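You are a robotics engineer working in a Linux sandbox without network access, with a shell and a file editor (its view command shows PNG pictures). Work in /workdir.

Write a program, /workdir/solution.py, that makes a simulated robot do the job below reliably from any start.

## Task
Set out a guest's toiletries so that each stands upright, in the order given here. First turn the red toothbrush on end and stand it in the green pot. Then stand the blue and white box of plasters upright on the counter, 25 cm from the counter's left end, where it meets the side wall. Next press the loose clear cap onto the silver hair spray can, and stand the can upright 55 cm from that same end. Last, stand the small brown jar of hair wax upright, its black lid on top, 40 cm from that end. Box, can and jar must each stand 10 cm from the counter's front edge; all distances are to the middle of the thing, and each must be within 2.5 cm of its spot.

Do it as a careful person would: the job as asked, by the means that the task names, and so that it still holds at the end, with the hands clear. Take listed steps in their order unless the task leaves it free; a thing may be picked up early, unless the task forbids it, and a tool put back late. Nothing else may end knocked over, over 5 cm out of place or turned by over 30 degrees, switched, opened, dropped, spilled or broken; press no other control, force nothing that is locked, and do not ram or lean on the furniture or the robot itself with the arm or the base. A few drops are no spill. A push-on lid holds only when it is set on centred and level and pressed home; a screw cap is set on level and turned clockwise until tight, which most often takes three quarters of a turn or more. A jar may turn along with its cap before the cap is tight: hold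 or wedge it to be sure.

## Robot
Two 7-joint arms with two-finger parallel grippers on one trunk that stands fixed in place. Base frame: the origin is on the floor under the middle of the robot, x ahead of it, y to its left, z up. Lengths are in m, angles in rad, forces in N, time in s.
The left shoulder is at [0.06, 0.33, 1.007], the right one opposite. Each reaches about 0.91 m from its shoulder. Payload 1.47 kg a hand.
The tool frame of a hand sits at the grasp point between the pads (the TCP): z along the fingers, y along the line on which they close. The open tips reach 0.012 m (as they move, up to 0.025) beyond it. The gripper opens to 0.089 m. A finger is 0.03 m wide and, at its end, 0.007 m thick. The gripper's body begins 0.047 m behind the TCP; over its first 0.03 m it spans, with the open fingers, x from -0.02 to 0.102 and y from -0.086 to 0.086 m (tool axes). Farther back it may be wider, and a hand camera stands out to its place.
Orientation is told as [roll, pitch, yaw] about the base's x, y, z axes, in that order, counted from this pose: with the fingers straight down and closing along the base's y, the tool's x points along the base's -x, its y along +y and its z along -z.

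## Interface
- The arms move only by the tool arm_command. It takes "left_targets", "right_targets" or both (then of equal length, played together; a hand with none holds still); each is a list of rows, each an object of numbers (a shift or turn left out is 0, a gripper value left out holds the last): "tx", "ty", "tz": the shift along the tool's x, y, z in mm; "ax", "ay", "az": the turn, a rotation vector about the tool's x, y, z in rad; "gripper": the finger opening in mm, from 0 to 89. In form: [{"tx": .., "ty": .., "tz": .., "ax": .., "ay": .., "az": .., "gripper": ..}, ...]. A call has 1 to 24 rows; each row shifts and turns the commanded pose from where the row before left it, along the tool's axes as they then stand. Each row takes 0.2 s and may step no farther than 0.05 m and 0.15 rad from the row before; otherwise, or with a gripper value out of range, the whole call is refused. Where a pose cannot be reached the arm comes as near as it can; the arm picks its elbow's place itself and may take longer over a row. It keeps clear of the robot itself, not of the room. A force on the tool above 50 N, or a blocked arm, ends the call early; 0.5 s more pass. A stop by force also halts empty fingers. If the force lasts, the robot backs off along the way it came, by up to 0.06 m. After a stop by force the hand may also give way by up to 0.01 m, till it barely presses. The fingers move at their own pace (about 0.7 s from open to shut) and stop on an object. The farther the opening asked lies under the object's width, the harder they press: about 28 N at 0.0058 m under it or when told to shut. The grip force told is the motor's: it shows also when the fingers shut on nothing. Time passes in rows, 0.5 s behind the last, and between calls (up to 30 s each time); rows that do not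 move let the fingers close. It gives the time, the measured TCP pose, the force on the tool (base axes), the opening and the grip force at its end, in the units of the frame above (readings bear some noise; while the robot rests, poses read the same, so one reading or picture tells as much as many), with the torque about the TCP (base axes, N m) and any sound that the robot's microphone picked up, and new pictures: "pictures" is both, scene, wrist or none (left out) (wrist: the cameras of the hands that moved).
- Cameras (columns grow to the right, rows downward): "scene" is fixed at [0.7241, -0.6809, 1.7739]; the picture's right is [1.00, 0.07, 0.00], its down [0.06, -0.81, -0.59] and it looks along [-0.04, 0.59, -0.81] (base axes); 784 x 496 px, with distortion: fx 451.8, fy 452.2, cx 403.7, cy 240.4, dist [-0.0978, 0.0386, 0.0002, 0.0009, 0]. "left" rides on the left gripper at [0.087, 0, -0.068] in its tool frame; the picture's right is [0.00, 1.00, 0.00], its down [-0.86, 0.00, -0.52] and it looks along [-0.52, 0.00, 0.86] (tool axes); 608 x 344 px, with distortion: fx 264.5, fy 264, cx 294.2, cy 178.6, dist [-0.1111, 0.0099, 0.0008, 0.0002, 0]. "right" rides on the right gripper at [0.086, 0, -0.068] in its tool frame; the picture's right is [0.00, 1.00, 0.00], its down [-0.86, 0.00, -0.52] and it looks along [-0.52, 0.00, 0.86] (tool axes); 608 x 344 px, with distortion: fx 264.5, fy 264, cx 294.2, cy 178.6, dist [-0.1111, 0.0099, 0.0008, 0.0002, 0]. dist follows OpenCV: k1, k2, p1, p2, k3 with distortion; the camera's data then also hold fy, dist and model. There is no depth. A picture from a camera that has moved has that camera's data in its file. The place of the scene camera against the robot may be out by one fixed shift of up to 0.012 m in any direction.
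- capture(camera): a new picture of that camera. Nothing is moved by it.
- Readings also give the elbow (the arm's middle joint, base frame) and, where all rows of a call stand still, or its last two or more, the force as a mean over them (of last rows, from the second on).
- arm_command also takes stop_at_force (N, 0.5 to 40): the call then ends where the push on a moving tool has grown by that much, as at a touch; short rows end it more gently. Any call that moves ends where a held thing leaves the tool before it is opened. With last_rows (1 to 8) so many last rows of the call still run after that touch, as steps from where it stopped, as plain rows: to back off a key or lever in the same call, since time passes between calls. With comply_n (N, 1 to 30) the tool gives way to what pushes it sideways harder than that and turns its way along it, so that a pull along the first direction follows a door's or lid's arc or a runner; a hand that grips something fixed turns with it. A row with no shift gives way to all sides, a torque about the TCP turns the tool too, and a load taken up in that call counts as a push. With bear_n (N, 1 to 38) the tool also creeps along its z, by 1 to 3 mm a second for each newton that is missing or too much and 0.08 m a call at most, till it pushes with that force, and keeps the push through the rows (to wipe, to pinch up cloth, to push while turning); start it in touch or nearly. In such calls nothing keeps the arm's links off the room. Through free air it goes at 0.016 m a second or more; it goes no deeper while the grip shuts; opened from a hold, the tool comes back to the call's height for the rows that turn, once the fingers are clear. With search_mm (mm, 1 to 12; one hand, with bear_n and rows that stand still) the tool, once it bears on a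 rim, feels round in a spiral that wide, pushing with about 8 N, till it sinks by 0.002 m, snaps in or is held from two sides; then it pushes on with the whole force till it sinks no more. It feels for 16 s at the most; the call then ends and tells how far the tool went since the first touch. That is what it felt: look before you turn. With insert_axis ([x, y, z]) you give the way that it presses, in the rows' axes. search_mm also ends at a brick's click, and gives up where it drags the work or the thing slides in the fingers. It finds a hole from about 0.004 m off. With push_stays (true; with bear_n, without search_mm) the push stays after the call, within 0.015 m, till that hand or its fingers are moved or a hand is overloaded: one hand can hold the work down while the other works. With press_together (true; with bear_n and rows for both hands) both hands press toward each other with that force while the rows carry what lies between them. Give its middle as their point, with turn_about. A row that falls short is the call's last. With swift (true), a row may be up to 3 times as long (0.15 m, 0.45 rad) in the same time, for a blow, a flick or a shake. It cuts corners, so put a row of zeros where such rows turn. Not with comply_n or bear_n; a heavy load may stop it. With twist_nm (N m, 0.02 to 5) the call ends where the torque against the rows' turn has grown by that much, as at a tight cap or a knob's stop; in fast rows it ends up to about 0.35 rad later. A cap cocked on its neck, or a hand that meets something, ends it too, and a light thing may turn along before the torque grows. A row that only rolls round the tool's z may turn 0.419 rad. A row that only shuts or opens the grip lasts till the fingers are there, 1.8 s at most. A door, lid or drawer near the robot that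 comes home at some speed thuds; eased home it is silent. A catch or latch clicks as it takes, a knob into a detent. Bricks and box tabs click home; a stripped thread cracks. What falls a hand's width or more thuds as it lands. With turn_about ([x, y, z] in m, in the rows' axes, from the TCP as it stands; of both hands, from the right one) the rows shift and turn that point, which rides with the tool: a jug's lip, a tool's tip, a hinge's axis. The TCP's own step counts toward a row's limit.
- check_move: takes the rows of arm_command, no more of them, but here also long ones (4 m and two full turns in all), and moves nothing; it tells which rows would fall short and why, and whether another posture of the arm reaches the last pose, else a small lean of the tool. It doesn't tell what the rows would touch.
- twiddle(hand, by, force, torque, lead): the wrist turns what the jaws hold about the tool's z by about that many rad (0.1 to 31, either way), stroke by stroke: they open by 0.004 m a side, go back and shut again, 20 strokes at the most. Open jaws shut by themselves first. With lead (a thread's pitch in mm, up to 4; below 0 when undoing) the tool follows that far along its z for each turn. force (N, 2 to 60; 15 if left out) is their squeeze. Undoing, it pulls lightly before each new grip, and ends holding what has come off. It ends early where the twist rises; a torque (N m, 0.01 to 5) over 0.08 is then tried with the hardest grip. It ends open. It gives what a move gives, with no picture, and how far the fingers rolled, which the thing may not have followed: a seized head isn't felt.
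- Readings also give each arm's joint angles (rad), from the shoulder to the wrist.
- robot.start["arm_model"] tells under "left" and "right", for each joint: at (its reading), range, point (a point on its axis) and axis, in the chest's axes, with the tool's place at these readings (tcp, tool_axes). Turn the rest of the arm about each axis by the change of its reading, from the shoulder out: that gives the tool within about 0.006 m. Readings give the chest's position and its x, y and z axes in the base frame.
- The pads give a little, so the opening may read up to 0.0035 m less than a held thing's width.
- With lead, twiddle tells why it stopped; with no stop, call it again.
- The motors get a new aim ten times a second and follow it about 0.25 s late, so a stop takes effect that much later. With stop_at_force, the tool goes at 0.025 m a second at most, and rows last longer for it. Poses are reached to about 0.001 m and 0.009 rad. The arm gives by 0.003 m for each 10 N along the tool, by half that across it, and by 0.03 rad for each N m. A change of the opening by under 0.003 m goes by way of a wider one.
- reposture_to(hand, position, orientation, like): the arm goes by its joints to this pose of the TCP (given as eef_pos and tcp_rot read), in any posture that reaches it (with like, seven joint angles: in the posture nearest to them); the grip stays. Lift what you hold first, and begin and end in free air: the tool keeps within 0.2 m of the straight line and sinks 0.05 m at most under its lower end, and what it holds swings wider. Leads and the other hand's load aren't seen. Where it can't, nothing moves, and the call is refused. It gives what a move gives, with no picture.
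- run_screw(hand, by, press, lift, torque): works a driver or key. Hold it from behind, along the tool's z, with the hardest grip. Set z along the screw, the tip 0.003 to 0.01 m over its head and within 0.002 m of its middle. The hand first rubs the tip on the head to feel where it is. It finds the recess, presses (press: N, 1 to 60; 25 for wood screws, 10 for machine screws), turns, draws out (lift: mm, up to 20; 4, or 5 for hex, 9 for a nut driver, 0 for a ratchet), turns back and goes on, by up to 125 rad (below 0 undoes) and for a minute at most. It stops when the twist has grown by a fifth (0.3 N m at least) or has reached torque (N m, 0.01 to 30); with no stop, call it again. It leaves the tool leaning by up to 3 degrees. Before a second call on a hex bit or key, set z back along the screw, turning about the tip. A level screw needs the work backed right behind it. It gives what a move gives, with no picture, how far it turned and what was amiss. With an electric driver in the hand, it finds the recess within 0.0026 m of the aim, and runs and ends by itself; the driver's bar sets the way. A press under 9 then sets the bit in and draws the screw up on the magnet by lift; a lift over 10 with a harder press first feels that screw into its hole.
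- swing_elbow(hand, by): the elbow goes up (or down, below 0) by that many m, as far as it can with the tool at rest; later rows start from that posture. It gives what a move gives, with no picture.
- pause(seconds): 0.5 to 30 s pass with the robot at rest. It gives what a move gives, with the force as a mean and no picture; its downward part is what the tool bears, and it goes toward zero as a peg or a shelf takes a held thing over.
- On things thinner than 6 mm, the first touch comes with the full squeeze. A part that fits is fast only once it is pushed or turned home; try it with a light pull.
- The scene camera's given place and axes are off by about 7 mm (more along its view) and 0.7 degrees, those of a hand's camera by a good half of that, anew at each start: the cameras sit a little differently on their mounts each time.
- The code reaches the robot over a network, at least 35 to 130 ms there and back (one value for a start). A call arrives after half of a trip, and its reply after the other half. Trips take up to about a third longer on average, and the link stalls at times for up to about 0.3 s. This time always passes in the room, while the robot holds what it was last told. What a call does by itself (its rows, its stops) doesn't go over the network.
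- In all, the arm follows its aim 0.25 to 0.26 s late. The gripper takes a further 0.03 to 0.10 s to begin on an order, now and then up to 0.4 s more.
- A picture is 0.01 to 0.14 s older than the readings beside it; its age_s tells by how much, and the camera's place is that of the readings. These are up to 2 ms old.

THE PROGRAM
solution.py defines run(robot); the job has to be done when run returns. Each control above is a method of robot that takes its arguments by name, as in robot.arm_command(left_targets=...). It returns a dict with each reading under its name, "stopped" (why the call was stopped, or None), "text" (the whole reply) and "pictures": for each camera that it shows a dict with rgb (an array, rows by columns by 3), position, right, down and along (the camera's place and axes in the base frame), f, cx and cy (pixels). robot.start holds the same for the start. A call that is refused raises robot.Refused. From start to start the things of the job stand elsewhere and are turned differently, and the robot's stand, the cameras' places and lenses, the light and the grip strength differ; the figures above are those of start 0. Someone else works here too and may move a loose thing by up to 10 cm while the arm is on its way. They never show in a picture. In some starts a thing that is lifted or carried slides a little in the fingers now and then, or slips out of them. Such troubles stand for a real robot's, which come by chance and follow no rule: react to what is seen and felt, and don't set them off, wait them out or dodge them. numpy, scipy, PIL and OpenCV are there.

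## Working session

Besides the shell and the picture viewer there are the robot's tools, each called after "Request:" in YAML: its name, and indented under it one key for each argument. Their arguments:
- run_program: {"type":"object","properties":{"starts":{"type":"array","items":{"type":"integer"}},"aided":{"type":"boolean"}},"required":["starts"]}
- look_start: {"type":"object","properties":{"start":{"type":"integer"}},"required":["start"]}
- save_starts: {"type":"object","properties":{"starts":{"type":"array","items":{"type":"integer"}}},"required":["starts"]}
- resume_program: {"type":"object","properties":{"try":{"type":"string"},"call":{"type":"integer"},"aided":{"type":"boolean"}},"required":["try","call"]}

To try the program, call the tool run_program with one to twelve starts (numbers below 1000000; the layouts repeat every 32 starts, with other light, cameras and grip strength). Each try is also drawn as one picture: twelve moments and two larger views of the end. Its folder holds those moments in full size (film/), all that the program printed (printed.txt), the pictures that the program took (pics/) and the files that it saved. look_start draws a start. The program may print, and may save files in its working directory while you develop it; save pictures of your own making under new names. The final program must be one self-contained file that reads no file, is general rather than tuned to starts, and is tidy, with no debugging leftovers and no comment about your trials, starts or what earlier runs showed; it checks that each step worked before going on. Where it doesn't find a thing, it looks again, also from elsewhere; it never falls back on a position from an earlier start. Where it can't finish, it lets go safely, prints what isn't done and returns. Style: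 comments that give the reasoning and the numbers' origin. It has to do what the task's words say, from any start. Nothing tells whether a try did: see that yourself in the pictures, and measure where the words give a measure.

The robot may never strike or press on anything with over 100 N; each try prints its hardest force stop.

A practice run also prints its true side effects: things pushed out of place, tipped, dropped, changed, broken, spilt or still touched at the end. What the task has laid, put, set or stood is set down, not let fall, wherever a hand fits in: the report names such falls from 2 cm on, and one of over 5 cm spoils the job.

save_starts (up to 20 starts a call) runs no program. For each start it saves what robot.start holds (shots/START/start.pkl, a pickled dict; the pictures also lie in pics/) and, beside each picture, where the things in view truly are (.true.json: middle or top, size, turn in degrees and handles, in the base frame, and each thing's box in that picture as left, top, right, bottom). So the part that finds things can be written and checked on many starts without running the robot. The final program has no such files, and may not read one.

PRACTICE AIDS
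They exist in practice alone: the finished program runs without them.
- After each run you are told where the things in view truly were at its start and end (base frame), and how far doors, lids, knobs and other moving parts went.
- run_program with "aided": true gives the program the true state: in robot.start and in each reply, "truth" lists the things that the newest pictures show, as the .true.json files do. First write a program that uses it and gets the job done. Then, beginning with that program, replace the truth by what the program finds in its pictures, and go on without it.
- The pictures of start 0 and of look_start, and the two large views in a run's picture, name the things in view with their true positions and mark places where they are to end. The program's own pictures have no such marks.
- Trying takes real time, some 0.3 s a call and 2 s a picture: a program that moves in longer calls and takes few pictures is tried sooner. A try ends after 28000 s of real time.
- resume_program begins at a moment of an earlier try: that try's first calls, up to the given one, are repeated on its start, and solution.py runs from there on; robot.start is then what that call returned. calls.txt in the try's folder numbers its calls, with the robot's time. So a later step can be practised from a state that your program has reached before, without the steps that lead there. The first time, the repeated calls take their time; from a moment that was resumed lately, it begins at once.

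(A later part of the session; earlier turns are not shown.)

Request:
run_program:
  starts: [3024,3025,3026,3027,3028,3029,3030,3031,3032,3033,3034,3035]

```text
start 3024: the program ran to its end; ended at 244 s after 139 calls; force stops 0; side effects: none; picture: runs/054_start3024/film.png
truly, at the start (base frame, m): toothbrush middle [0.443, -0.217, 0.824], turned -6.0 degrees; toothbrush pot top [0.52, -0.324, 0.822], turned 155.0 degrees; box of plasters middle [0.492, 0.426, 0.868], turned -40.0 degrees; short counter top [0.715, 0.22, 0.816], turned -90.0 degrees; hair spray can middle [0.41, -0.013, 0.91], turned -156.0 degrees; hair wax tin middle [0.53, 0.13, 0.85], turned -90.0 degrees; spray button middle [0.41, -0.013, 1.013], slid to -0.0 (shut 0.0, open 0.003); wax tin lid middle [0.53, 0.13, 0.88], turned -90.0 degrees; hair spray cap middle [0.53, 0.23, 0.846], turned -90.0 degrees; toothbrush pot middle [0.52, -0.324, 0.866], turned 155.0 degrees
truly, at the end (base frame, m): toothbrush middle [0.521, -0.298, 0.916], turned 87.0 degrees; toothbrush pot top [0.52, -0.324, 0.822], turned 155.0 degrees; box of plasters middle [0.431, 0.279, 0.868], turned -90.0 degrees; short counter top [0.715, 0.22, 0.816], turned -90.0 degrees; hair spray can middle [0.428, -0.019, 0.91], turned -156.0 degrees; hair wax tin middle [0.431, 0.131, 0.85], turned -90.0 degrees; spray button middle [0.428, -0.019, 1.013], slid to -0.0 (shut 0.0, open 0.003); hair spray cap middle [0.428, -0.019, 0.997], turned -180.0 degrees; wax tin lid middle [0.431, 0.131, 0.88], turned -90.0 degrees; toothbrush pot middle [0.52, -0.324, 0.866], turned 155.0 degrees; nail brush middle [0.68, 0.13, 0.833], turned -5.0 degrees; sponge middle [0.68, 0.02, 0.832]
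truly, parts that move: spray button slides from 0 (shut) to 3 (open) mm: -0 at the start, -0 to -0 on the way, -0 at the end; left cupboard door turns from 0 (shut) to 95 (open) degrees: 0 at the start, 0 to 0 on the way, 0 at the end; top towel drawer slides from 0 (shut) to 400 (open) mm: 0 at the start, 0 to 0 on the way, 0 at the end; soap pump slides from 0 (shut) to 15 (open) mm: -0 at the start, -0 to -0 on the way, -0 at the end; spray bottle trigger turns from 0 (shut) to 20 (open) degrees: -0 at the start, -0 to -0 on the way, -0 at the end; drain stopper slides from 0 (shut) to 11 (open) mm: -0 at the start, -0 to -0 on the way, -0 at the end; second towel drawer slides from 0 (shut) to 400 (open) mm: 0 at the start, 0 to 0 on the way, 0 at the end
Starting anew, as the brush has moved.
Done: the toothbrush stands in the pot, and box, capped can and jar stand on their spots.

start 3025: the program ran to its end; ended at 257 s after 129 calls; force stops 0; side effects: none; picture: runs/054_start3025/film.png
truly, at the start (base frame, m): toothbrush middle [0.47, -0.318, 0.824], turned -175.0 degrees; toothbrush pot top [0.553, -0.206, 0.822], turned 160.0 degrees; box of plasters middle [0.498, 0.451, 0.868], turned -40.0 degrees; short counter top [0.765, 0.22, 0.816], turned -90.0 degrees; hair spray can middle [0.632, 0.013, 0.91], turned 93.0 degrees; hair wax tin middle [0.58, 0.13, 0.85], turned -90.0 degrees; spray button middle [0.632, 0.013, 1.013], slid to -0.0 (shut 0.0, open 0.003); wax tin lid middle [0.58, 0.13, 0.88], turned -90.0 degrees; toothbrush pot middle [0.553, -0.206, 0.866], turned 160.0 degrees; hair spray cap middle [0.58, 0.23, 0.846], turned -90.0 degrees
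truly, at the end (base frame, m): toothbrush middle [0.556, -0.18, 0.916], turned 76.0 degrees; toothbrush pot top [0.553, -0.206, 0.822], turned 160.0 degrees; box of plasters middle [0.482, 0.278, 0.868], turned -90.0 degrees; short counter top [0.765, 0.22, 0.816], turned -90.0 degrees; hair spray can middle [0.481, -0.018, 0.91], turned 153.0 degrees; hair wax tin middle [0.482, 0.131, 0.85], turned -90.0 degrees; spray button middle [0.481, -0.018, 1.013], slid to -0.0 (shut 0.0, open 0.003); hair spray cap middle [0.481, -0.018, 0.997], turned -177.0 degrees; wax tin lid middle [0.482, 0.131, 0.88], turned -90.0 degrees; nail brush middle [0.73, 0.13, 0.833], turned -5.0 degrees; sponge middle [0.73, 0.02, 0.832]
truly, parts that move: spray button slides from 0 (shut) to 3 (open) mm: -0 at the start, -0 to -0 on the way, -0 at the end; left cupboard door turns from 0 (shut) to 95 (open) degrees: 0 at the start, 0 to 0 on the way, 0 at the end; soap pump slides from 0 (shut) to 15 (open) mm: -0 at the start, -0 to -0 on the way, -0 at the end; top towel drawer slides from 0 (shut) to 400 (open) mm: 0 at the start, 0 to 0 on the way, 0 at the end; second towel drawer slides from 0 (shut) to 400 (open) mm: 0 at the start, 0 to 0 on the way, 0 at the end; spray bottle trigger turns from 0 (shut) to 20 (open) degrees: -0 at the start, -0 to -0 on the way, -0 at the end
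Done: the toothbrush stands in the pot, and box, capped can and jar stand on their spots.

start 3026: the program ran to its end; ended at 234 s after 128 calls; force stops 0; side effects: none; picture: runs/054_start3026/film.png
truly, at the start (base frame, m): toothbrush middle [0.573, -0.249, 0.824], turned -148.0 degrees; box of plasters middle [0.551, 0.391, 0.868], turned -40.0 degrees; short counter top [0.815, 0.27, 0.816], turned -90.0 degrees; hair spray can middle [0.452, 0.028, 0.91], turned -80.0 degrees; hair wax tin middle [0.63, 0.18, 0.85], turned -90.0 degrees; spray button middle [0.452, 0.028, 1.013], slid to -0.0 (shut 0.0, open 0.003); toothbrush pot middle [0.609, -0.096, 0.866], turned -145.0 degrees
truly, at the end (base frame, m): toothbrush middle [0.622, -0.073, 0.916], turned 63.0 degrees; toothbrush pot top [0.609, -0.096, 0.822], turned -145.0 degrees; box of plasters middle [0.532, 0.329, 0.868], turned -90.0 degrees; short counter top [0.815, 0.27, 0.816], turned -90.0 degrees; hair spray can middle [0.532, 0.025, 0.91], turned -80.0 degrees; hair wax tin middle [0.532, 0.175, 0.85], turned -90.0 degrees; spray button middle [0.532, 0.025, 1.013], slid to -0.0 (shut 0.0, open 0.003); hair spray cap middle [0.532, 0.025, 0.997], turned -75.0 degrees; wax tin lid middle [0.532, 0.175, 0.88], turned -90.0 degrees; nail brush middle [0.78, 0.18, 0.833], turned -5.0 degrees; toothbrush pot middle [0.609, -0.096, 0.866], turned -145.0 degrees; sponge middle [0.78, 0.07, 0.832]
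truly, parts that move: spray button slides from 0 (shut) to 3 (open) mm: -0 at the start, -0 to -0 on the way, -0 at the end; left cupboard door turns from 0 (shut) to 95 (open) degrees: 0 at the start, 0 to 0 on the way, 0 at the end; soap pump slides from 0 (shut) to 15 (open) mm: -0 at the start, -0 to -0 on the way, -0 at the end; top towel drawer slides from 0 (shut) to 400 (open) mm: 0 at the start, 0 to 0 on the way, 0 at the end; second towel drawer slides from 0 (shut) to 400 (open) mm: 0 at the start, 0 to 0 on the way, 0 at the end
Done: the toothbrush stands in the pot, and box, capped can and jar stand on their spots.

start 3027: the program ran to its end; ended at 246 s after 133 calls; force stops 0; side effects: none; picture: runs/054_start3027/film.png
truly, at the start (base frame, m): toothbrush middle [0.533, -0.362, 0.824], turned 119.0 degrees; toothbrush pot top [0.595, -0.191, 0.822], turned -157.0 degrees; box of plasters middle [0.54, 0.501, 0.868], turned -40.0 degrees; short counter top [0.765, 0.27, 0.816], turned -90.0 degrees; hair spray can middle [0.527, 0.082, 0.91], turned 70.0 degrees; hair wax tin middle [0.58, 0.18, 0.85], turned -90.0 degrees; spray button middle [0.527, 0.082, 1.013], slid to -0.0 (shut 0.0, open 0.003); wax tin lid middle [0.58, 0.18, 0.88], turned -90.0 degrees; hair spray cap middle [0.58, 0.28, 0.846], turned -90.0 degrees; toothbrush pot middle [0.595, -0.191, 0.866], turned -157.0 degrees
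truly, at the end (base frame, m): toothbrush middle [0.595, -0.225, 0.916], turned -93.0 degrees; toothbrush pot top [0.595, -0.191, 0.822], turned -157.0 degrees; box of plasters middle [0.478, 0.334, 0.868], turned -90.0 degrees; short counter top [0.765, 0.27, 0.816], turned -90.0 degrees; hair spray can middle [0.477, 0.033, 0.91], turned 130.0 degrees; hair wax tin middle [0.478, 0.181, 0.85], turned -60.0 degrees; spray button middle [0.477, 0.033, 1.013], slid to -0.0 (shut 0.0, open 0.003); hair spray cap middle [0.477, 0.033, 0.997], turned 81.0 degrees; wax tin lid middle [0.478, 0.181, 0.88], turned -60.0 degrees; nail brush middle [0.73, 0.18, 0.833], turned -5.0 degrees; sponge middle [0.73, 0.07, 0.832]
truly, parts that move: spray button slides from 0 (shut) to 3 (open) mm: -0 at the start, -0 to -0 on the way, -0 at the end; left cupboard door turns from 0 (shut) to 95 (open) degrees: 0 at the start, 0 to 0 on the way, 0 at the end; drain stopper slides from 0 (shut) to 11 (open) mm: -0 at the start, -0 to -0 on the way, -0 at the end; soap pump slides from 0 (shut) to 15 (open) mm: -0 at the start, -0 to -0 on the way, -0 at the end; top towel drawer slides from 0 (shut) to 400 (open) mm: 0 at the start, 0 to 0 on the way, 0 at the end; second towel drawer slides from 0 (shut) to 400 (open) mm: 0 at the start, 0 to 0 on the way, 0 at the end
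Done: the toothbrush stands in the pot, and box, capped can and jar stand on their spots.

start 3028: the program ran to its end; ended at 245 s after 129 calls; force stops 0; side effects: none; picture: runs/054_start3028/film.png
truly, at the start (base frame, m): toothbrush middle [0.474, -0.263, 0.824], turned 114.0 degrees; toothbrush pot top [0.601, -0.283, 0.822], turned 57.0 degrees; box of plasters middle [0.416, 0.337, 0.868], turned -40.0 degrees; short counter top [0.765, 0.22, 0.816], turned -90.0 degrees; hair spray can middle [0.432, -0.004, 0.91], turned -139.0 degrees; hair wax tin middle [0.58, 0.13, 0.85], turned -90.0 degrees; spray button middle [0.432, -0.004, 1.013], slid to -0.0 (shut 0.0, open 0.003); wax tin lid middle [0.58, 0.13, 0.88], turned -90.0 degrees; hair spray cap middle [0.58, 0.23, 0.846], turned -90.0 degrees
truly, at the end (base frame, m): toothbrush middle [0.615, -0.261, 0.916], turned 68.0 degrees; toothbrush pot top [0.601, -0.283, 0.822], turned 57.0 degrees; box of plasters middle [0.481, 0.281, 0.868], turned -90.0 degrees; short counter top [0.765, 0.22, 0.816], turned -90.0 degrees; hair spray can middle [0.479, -0.021, 0.91], turned -138.0 degrees; hair wax tin middle [0.482, 0.127, 0.85], turned -75.0 degrees; spray button middle [0.479, -0.021, 1.013], slid to -0.0 (shut 0.0, open 0.003); hair spray cap middle [0.479, -0.021, 0.997], turned -118.0 degrees; wax tin lid middle [0.482, 0.127, 0.88], turned -75.0 degrees; nail brush middle [0.73, 0.13, 0.833], turned -5.0 degrees; sponge middle [0.73, 0.02, 0.832]; toothbrush pot middle [0.601, -0.283, 0.866], turned 57.0 degrees
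truly, parts that move: spray button slides from 0 (shut) to 3 (open) mm: -0 at the start, -0 to -0 on the way, -0 at the end; left cupboard door turns from 0 (shut) to 95 (open) degrees: 0 at the start, 0 to 0 on the way, 0 at the end; soap pump slides from 0 (shut) to 15 (open) mm: -0 at the start, -0 to -0 on the way, -0 at the end; drain stopper slides from 0 (shut) to 11 (open) mm: -0 at the start, -0 to -0 on the way, -0 at the end; top towel drawer slides from 0 (shut) to 400 (open) mm: 0 at the start, 0 to 0 on the way, 0 at the end; second towel drawer slides from 0 (shut) to 400 (open) mm: 0 at the start, 0 to 0 on the way, 0 at the end
Done: the toothbrush stands in the pot, and box, capped can and jar stand on their spots.

start 3029: the program ran to its end; ended at 274 s after 139 calls; force stops 0; side effects: none; picture: runs/054_start3029/film.png
truly, at the start (base frame, m): toothbrush middle [0.442, -0.184, 0.824], turned -65.0 degrees; toothbrush pot top [0.568, -0.051, 0.822], turned 175.0 degrees; box of plasters middle [0.504, 0.253, 0.868], turned -40.0 degrees; short counter top [0.765, 0.27, 0.816], turned -90.0 degrees; hair spray can middle [0.51, 0.033, 0.91], turned -167.0 degrees; hair wax tin middle [0.58, 0.18, 0.85], turned -90.0 degrees; spray button middle [0.51, 0.033, 1.013], slid to -0.0 (shut 0.0, open 0.003); wax tin lid middle [0.58, 0.18, 0.88], turned -90.0 degrees; hair spray cap middle [0.58, 0.28, 0.846], turned -90.0 degrees
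truly, at the end (base frame, m): toothbrush middle [0.568, -0.025, 0.917], turned 92.0 degrees; toothbrush pot top [0.568, -0.051, 0.822], turned 175.0 degrees; box of plasters middle [0.482, 0.328, 0.868], turned -90.0 degrees; short counter top [0.765, 0.27, 0.816], turned -90.0 degrees; hair spray can middle [0.48, 0.029, 0.91], turned -167.0 degrees; hair wax tin middle [0.481, 0.18, 0.85], turned -75.0 degrees; spray button middle [0.48, 0.029, 1.013], slid to -0.0 (shut 0.0, open 0.003); hair spray cap middle [0.48, 0.029, 0.997], turned -102.0 degrees; wax tin lid middle [0.481, 0.18, 0.88], turned -75.0 degrees; toothbrush pot middle [0.568, -0.051, 0.866], turned 175.0 degrees; nail brush middle [0.73, 0.18, 0.833], turned -5.0 degrees; sponge middle [0.73, 0.07, 0.832]
truly, parts that move: spray button slides from 0 (shut) to 3 (open) mm: -0 at the start, -0 to -0 on the way, -0 at the end; left cupboard door turns from 0 (shut) to 95 (open) degrees: 0 at the start, 0 to 0 on the way, 0 at the end; soap pump slides from 0 (shut) to 15 (open) mm: -0 at the start, -0 to -0 on the way, -0 at the end; top towel drawer slides from 0 (shut) to 400 (open) mm: 0 at the start, 0 to 0 on the way, 0 at the end; second towel drawer slides from 0 (shut) to 400 (open) mm: 0 at the start, 0 to 0 on the way, 0 at the end
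Done: the toothbrush stands in the pot, and box, capped can and jar stand on their spots.

start 3030: the program ran to its end; ended at 250 s after 130 calls; force stops 0; side effects: none; picture: runs/054_start3030/film.png
truly, at the start (base frame, m): toothbrush middle [0.467, -0.377, 0.824], turned 78.0 degrees; toothbrush pot top [0.564, -0.278, 0.822], turned 101.0 degrees; box of plasters middle [0.527, 0.397, 0.868], turned -40.0 degrees; short counter top [0.715, 0.22, 0.816], turned -90.0 degrees; hair spray can middle [0.433, -0.054, 0.91], turned 82.0 degrees; hair wax tin middle [0.53, 0.13, 0.85], turned -90.0 degrees; spray button middle [0.433, -0.054, 1.013], slid to -0.0 (shut 0.0, open 0.003); wax tin lid middle [0.53, 0.13, 0.88], turned -90.0 degrees; hair spray cap middle [0.53, 0.23, 0.846], turned -90.0 degrees; toothbrush pot middle [0.564, -0.278, 0.866], turned 101.0 degrees
truly, at the end (base frame, m): toothbrush middle [0.577, -0.256, 0.917], turned 64.0 degrees; toothbrush pot top [0.564, -0.278, 0.822], turned 101.0 degrees; box of plasters middle [0.429, 0.285, 0.868], turned -90.0 degrees; short counter top [0.715, 0.22, 0.816], turned -90.0 degrees; hair spray can middle [0.427, -0.017, 0.91], turned 82.0 degrees; hair wax tin middle [0.429, 0.131, 0.85], turned -90.0 degrees; spray button middle [0.427, -0.017, 1.013], slid to -0.0 (shut 0.0, open 0.003); hair spray cap middle [0.427, -0.017, 0.997], turned -180.0 degrees; wax tin lid middle [0.429, 0.131, 0.88], turned -90.0 degrees; nail brush middle [0.68, 0.13, 0.833], turned -5.0 degrees; sponge middle [0.68, 0.02, 0.832]; toothbrush pot middle [0.564, -0.278, 0.866], turned 101.0 degrees
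truly, parts that move: spray button slides from 0 (shut) to 3 (open) mm: -0 at the start, -0 to -0 on the way, -0 at the end; left cupboard door turns from 0 (shut) to 95 (open) degrees: 0 at the start, 0 to 0 on the way, 0 at the end; drain stopper slides from 0 (shut) to 11 (open) mm: -0 at the start, -0 to -0 on the way, -0 at the end; soap pump slides from 0 (shut) to 15 (open) mm: -0 at the start, -0 to -0 on the way, -0 at the end; top towel drawer slides from 0 (shut) to 400 (open) mm: 0 at the start, 0 to 0 on the way, 0 at the end; second towel drawer slides from 0 (shut) to 400 (open) mm: 0 at the start, 0 to 0 on the way, 0 at the end
Done: the toothbrush stands in the pot, and box, capped can and jar stand on their spots.

start 3031: the program ran to its end; ended at 261 s after 136 calls; force stops 0; side effects: none; picture: runs/054_start3031/film.png
truly, at the start (base frame, m): toothbrush middle [0.331, -0.076, 0.824], turned 107.0 degrees; toothbrush pot top [0.498, -0.16, 0.822], turned -79.0 degrees; box of plasters middle [0.579, 0.479, 0.868], turned -40.0 degrees; short counter top [0.665, 0.22, 0.816], turned -90.0 degrees; hair spray can middle [0.396, 0.142, 0.91], turned -107.0 degrees; hair wax tin middle [0.48, 0.13, 0.85], turned -90.0 degrees; spray button middle [0.396, 0.142, 1.013], slid to -0.0 (shut 0.0, open 0.003); wax tin lid middle [0.48, 0.13, 0.88], turned -90.0 degrees; hair spray cap middle [0.48, 0.23, 0.846], turned -90.0 degrees; toothbrush pot middle [0.498, -0.16, 0.866], turned -79.0 degrees
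truly, at the end (base frame, m): toothbrush middle [0.524, -0.16, 0.917], turned -1.0 degrees; box of plasters middle [0.38, 0.279, 0.868], turned 90.0 degrees; short counter top [0.665, 0.22, 0.816], turned -90.0 degrees; hair spray can middle [0.383, -0.019, 0.91], turned 148.0 degrees; hair wax tin middle [0.381, 0.131, 0.85], turned -75.0 degrees; spray button middle [0.383, -0.019, 1.013], slid to -0.0 (shut 0.0, open 0.003); hair spray cap middle [0.383, -0.019, 0.997], turned 165.0 degrees; wax tin lid middle [0.381, 0.131, 0.88], turned -75.0 degrees; nail brush middle [0.63, 0.13, 0.833], turned -5.0 degrees; sponge middle [0.63, 0.02, 0.832]; toothbrush pot middle [0.498, -0.16, 0.866], turned -79.0 degrees
truly, parts that move: spray button slides from 0 (shut) to 3 (open) mm: -0 at the start, -0 to -0 on the way, -0 at the end; top towel drawer slides from 0 (shut) to 400 (open) mm: 0 at the start, 0 to 0 on the way, 0 at the end; soap pump slides from 0 (shut) to 15 (open) mm: -0 at the start, -0 to -0 on the way, -0 at the end; shower gel bottle flip lid turns from 0 (shut) to 150 (open) degrees: -0 at the start, -0 to -0 on the way, -0 at the end; conditioner bottle flip lid turns from 0 (shut) to 150 (open) degrees: -0 at the start, -0 to -0 on the way, -0 at the end; cream cleaner flip lid turns from 0 (shut) to 150 (open) degrees: -0 at the start, -0 to -0 on the way, -0 at the end
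Starting anew, as the brush has moved.
Done: the toothbrush stands in the pot, and box, capped can and jar stand on their spots.

start 3032: the program ran to its end; ended at 234 s after 125 calls; force stops 0; side effects: none; picture: runs/054_start3032/film.png
truly, at the start (base frame, m): toothbrush middle [0.422, -0.329, 0.824], turned -86.0 degrees; toothbrush pot top [0.585, -0.424, 0.822], turned 99.0 degrees; box of plasters middle [0.692, 0.487, 0.868], turned -40.0 degrees; short counter top [0.765, 0.22, 0.816], turned -90.0 degrees; hair spray can middle [0.508, -0.02, 0.91], turned -130.0 degrees; hair wax tin middle [0.58, 0.13, 0.85], turned -90.0 degrees; spray button middle [0.508, -0.02, 1.013], slid to -0.0 (shut 0.0, open 0.003); wax tin lid middle [0.58, 0.13, 0.88], turned -90.0 degrees; hair spray cap middle [0.58, 0.23, 0.846], turned -90.0 degrees
truly, at the end (base frame, m): toothbrush middle [0.599, -0.446, 0.916], turned -45.0 degrees; toothbrush pot top [0.585, -0.424, 0.822], turned 99.0 degrees; box of plasters middle [0.482, 0.276, 0.868], turned -90.0 degrees; short counter top [0.765, 0.22, 0.816], turned -90.0 degrees; hair spray can middle [0.483, -0.023, 0.91], turned -130.0 degrees; hair wax tin middle [0.484, 0.127, 0.85], turned -90.0 degrees; spray button middle [0.483, -0.023, 1.013], slid to -0.0 (shut 0.0, open 0.003); hair spray cap middle [0.483, -0.023, 0.997], turned -179.0 degrees; wax tin lid middle [0.484, 0.127, 0.88], turned -90.0 degrees; nail brush middle [0.73, 0.13, 0.833], turned -5.0 degrees; toothbrush pot middle [0.585, -0.424, 0.866], turned 99.0 degrees; sponge middle [0.73, 0.02, 0.832]
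truly, parts that move: spray button slides from 0 (shut) to 3 (open) mm: -0 at the start, -0 to -0 on the way, -0 at the end; left cupboard door turns from 0 (shut) to 95 (open) degrees: 0 at the start, 0 to 0 on the way, 0 at the end; soap pump slides from 0 (shut) to 15 (open) mm: -0 at the start, -0 to -0 on the way, -0 at the end; drain stopper slides from 0 (shut) to 11 (open) mm: -0 at the start, -0 to -0 on the way, -0 at the end; shower gel bottle flip lid turns from 0 (shut) to 150 (open) degrees: -0 at the start, -0 to -0 on the way, -0 at the end; conditioner bottle flip lid turns from 0 (shut) to 150 (open) degrees: -0 at the start, -0 to -0 on the way, -0 at the end; top towel drawer slides from 0 (shut) to 400 (open) mm: 0 at the start, 0 to 0 on the way, 0 at the end; second towel drawer slides from 0 (shut) to 400 (open) mm: 0 at the start, 0 to 0 on the way, 0 at the end
Done: the toothbrush stands in the pot, and box, capped can and jar stand on their spots.

start 3033: the program ran to its end; ended at 248 s after 126 calls; force stops 0; side effects: none; picture: runs/054_start3033/film.png
truly, at the start (base frame, m): toothbrush middle [0.405, -0.147, 0.824], turned 91.0 degrees; toothbrush pot top [0.409, -0.368, 0.822], turned 78.0 degrees; box of plasters middle [0.414, 0.21, 0.868], turned -40.0 degrees; short counter top [0.715, 0.22, 0.816], turned -90.0 degrees; hair spray can middle [0.575, -0.067, 0.91], turned -10.0 degrees; hair wax tin middle [0.53, 0.13, 0.85], turned -90.0 degrees; spray button middle [0.575, -0.067, 1.013], slid to -0.0 (shut 0.0, open 0.003); wax tin lid middle [0.53, 0.13, 0.88], turned -90.0 degrees; hair spray cap middle [0.53, 0.23, 0.846], turned -90.0 degrees; toothbrush pot middle [0.409, -0.368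, 0.866], turned 78.0 degrees; nail brush middle [0.68, 0.13, 0.833], turned -5.0 degrees
truly, at the end (base frame, m): toothbrush middle [0.411, -0.394, 0.916], turned -86.0 degrees; toothbrush pot top [0.409, -0.368, 0.822], turned 78.0 degrees; box of plasters middle [0.431, 0.285, 0.868], turned -90.0 degrees; short counter top [0.715, 0.22, 0.816], turned -90.0 degrees; hair spray can middle [0.431, -0.017, 0.91], turned 35.0 degrees; hair wax tin middle [0.432, 0.133, 0.85], turned -90.0 degrees; spray button middle [0.431, -0.017, 1.013], slid to -0.0 (shut 0.0, open 0.003); hair spray cap middle [0.431, -0.017, 0.997], turned 150.0 degrees; wax tin lid middle [0.432, 0.133, 0.88], turned -90.0 degrees; toothbrush pot middle [0.409, -0.368, 0.866], turned 78.0 degrees; nail brush middle [0.68, 0.13, 0.833], turned -5.0 degrees; sponge middle [0.68, 0.02, 0.832]
truly, parts that move: spray button slides from 0 (shut) to 3 (open) mm: -0 at the start, -0 to -0 on the way, -0 at the end; top towel drawer slides from 0 (shut) to 400 (open) mm: 0 at the start, 0 to 0 on the way, 0 at the end; left cupboard door turns from 0 (shut) to 95 (open) degrees: 0 at the start, 0 to 0 on the way, 0 at the end; second towel drawer slides from 0 (shut) to 400 (open) mm: 0 at the start, 0 to 0 on the way, 0 at the end; soap pump slides from 0 (shut) to 15 (open) mm: -0 at the start, -0 to -0 on the way, -0 at the end
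Done: the toothbrush stands in the pot, and box, capped can and jar stand on their spots.

start 3034: the program ran to its end; ended at 237 s after 125 calls; force stops 0; side effects: none; picture: runs/054_start3034/film.png
truly, at the start (base frame, m): toothbrush middle [0.535, -0.418, 0.824], turned 94.0 degrees; toothbrush pot top [0.391, -0.282, 0.822], turned 89.0 degrees; box of plasters middle [0.357, 0.392, 0.868], turned -40.0 degrees; short counter top [0.715, 0.17, 0.816], turned -90.0 degrees; hair spray can middle [0.572, -0.106, 0.91], turned 5.0 degrees; hair wax tin middle [0.53, 0.08, 0.85], turned -90.0 degrees; spray button middle [0.572, -0.106, 1.013], slid to -0.0 (shut 0.0, open 0.003); wax tin lid middle [0.53, 0.08, 0.88], turned -90.0 degrees; toothbrush pot middle [0.391, -0.282, 0.866], turned 89.0 degrees; hair spray cap middle [0.53, 0.18, 0.846], turned -90.0 degrees
truly, at the end (base frame, m): toothbrush middle [0.384, -0.257, 0.916], turned 102.0 degrees; toothbrush pot top [0.391, -0.282, 0.822], turned 89.0 degrees; box of plasters middle [0.431, 0.242, 0.868], turned -90.0 degrees; short counter top [0.715, 0.17, 0.816], turned -90.0 degrees; hair spray can middle [0.429, -0.069, 0.91], turned 50.0 degrees; hair wax tin middle [0.431, 0.083, 0.85], turned -90.0 degrees; spray button middle [0.429, -0.069, 1.013], slid to -0.0 (shut 0.0, open 0.003); hair spray cap middle [0.429, -0.069, 0.997], turned 156.0 degrees; wax tin lid middle [0.431, 0.083, 0.88], turned -90.0 degrees; toothbrush pot middle [0.391, -0.282, 0.866], turned 89.0 degrees; nail brush middle [0.68, 0.08, 0.833], turned -5.0 degrees; sponge middle [0.68, -0.03, 0.832]
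truly, parts that move: spray button slides from 0 (shut) to 3 (open) mm: -0 at the start, -0 to -0 on the way, -0 at the end; soap pump slides from 0 (shut) to 15 (open) mm: -0 at the start, -0 to -0 on the way, -0 at the end; drain stopper slides from 0 (shut) to 11 (open) mm: -0 at the start, -0 to -0 on the way, -0 at the end; left cupboard door turns from 0 (shut) to 95 (open) degrees: 0 at the start, 0 to 0 on the way, 0 at the end; top towel drawer slides from 0 (shut) to 400 (open) mm: 0 at the start, 0 to 0 on the way, 0 at the end; second towel drawer slides from 0 (shut) to 400 (open) mm: 0 at the start, 0 to 0 on the way, 0 at the end
Done: the toothbrush stands in the pot, and box, capped can and jar stand on their spots.

start 3035: the program ran to its end; ended at 247 s after 129 calls; force stops 0; side effects: none; picture: runs/054_start3035/film.png
truly, at the start (base frame, m): toothbrush middle [0.465, -0.421, 0.824], turned 63.0 degrees; toothbrush pot top [0.453, -0.233, 0.822], turned -125.0 degrees; box of plasters middle [0.551, 0.385, 0.868], turned -40.0 degrees; short counter top [0.765, 0.17, 0.816], turned -90.0 degrees; hair spray can middle [0.404, -0.105, 0.91], turned -34.0 degrees; hair wax tin middle [0.58, 0.08, 0.85], turned -90.0 degrees; spray button middle [0.404, -0.105, 1.013], slid to -0.0 (shut 0.0, open 0.003); toothbrush pot middle [0.453, -0.233, 0.866], turned -125.0 degrees; wax tin lid middle [0.58, 0.08, 0.88], turned -90.0 degrees; hair spray cap middle [0.58, 0.18, 0.846], turned -90.0 degrees
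truly, at the end (base frame, m): toothbrush middle [0.468, -0.263, 0.916], turned -62.0 degrees; toothbrush pot top [0.453, -0.233, 0.822], turned -125.0 degrees; box of plasters middle [0.481, 0.234, 0.868], turned -90.0 degrees; short counter top [0.765, 0.17, 0.816], turned -90.0 degrees; hair spray can middle [0.482, -0.069, 0.91], turned -34.0 degrees; hair wax tin middle [0.481, 0.081, 0.85], turned -90.0 degrees; spray button middle [0.482, -0.069, 1.013], slid to -0.0 (shut 0.0, open 0.003); hair spray cap middle [0.482, -0.069, 0.997], turned -180.0 degrees; wax tin lid middle [0.481, 0.081, 0.88], turned -90.0 degrees; toothbrush pot middle [0.453, -0.233, 0.866], turned -125.0 degrees; nail brush middle [0.73, 0.08, 0.833], turned -5.0 degrees; sponge middle [0.73, -0.03, 0.832]
truly, parts that move: spray button slides from 0 (shut) to 3 (open) mm: -0 at the start, -0 to -0 on the way, -0 at the end; left cupboard door turns from 0 (shut) to 95 (open) degrees: 0 at the start, 0 to 0 on the way, 0 at the end; top towel drawer slides from 0 (shut) to 400 (open) mm: 0 at the start, 0 to 0 on the way, 0 at the end; second towel drawer slides from 0 (shut) to 400 (open) mm: 0 at the start, 0 to 0 on the way, 0 at the end
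Done: the toothbrush stands in the pot, and box, capped can and jar stand on their spots.
```

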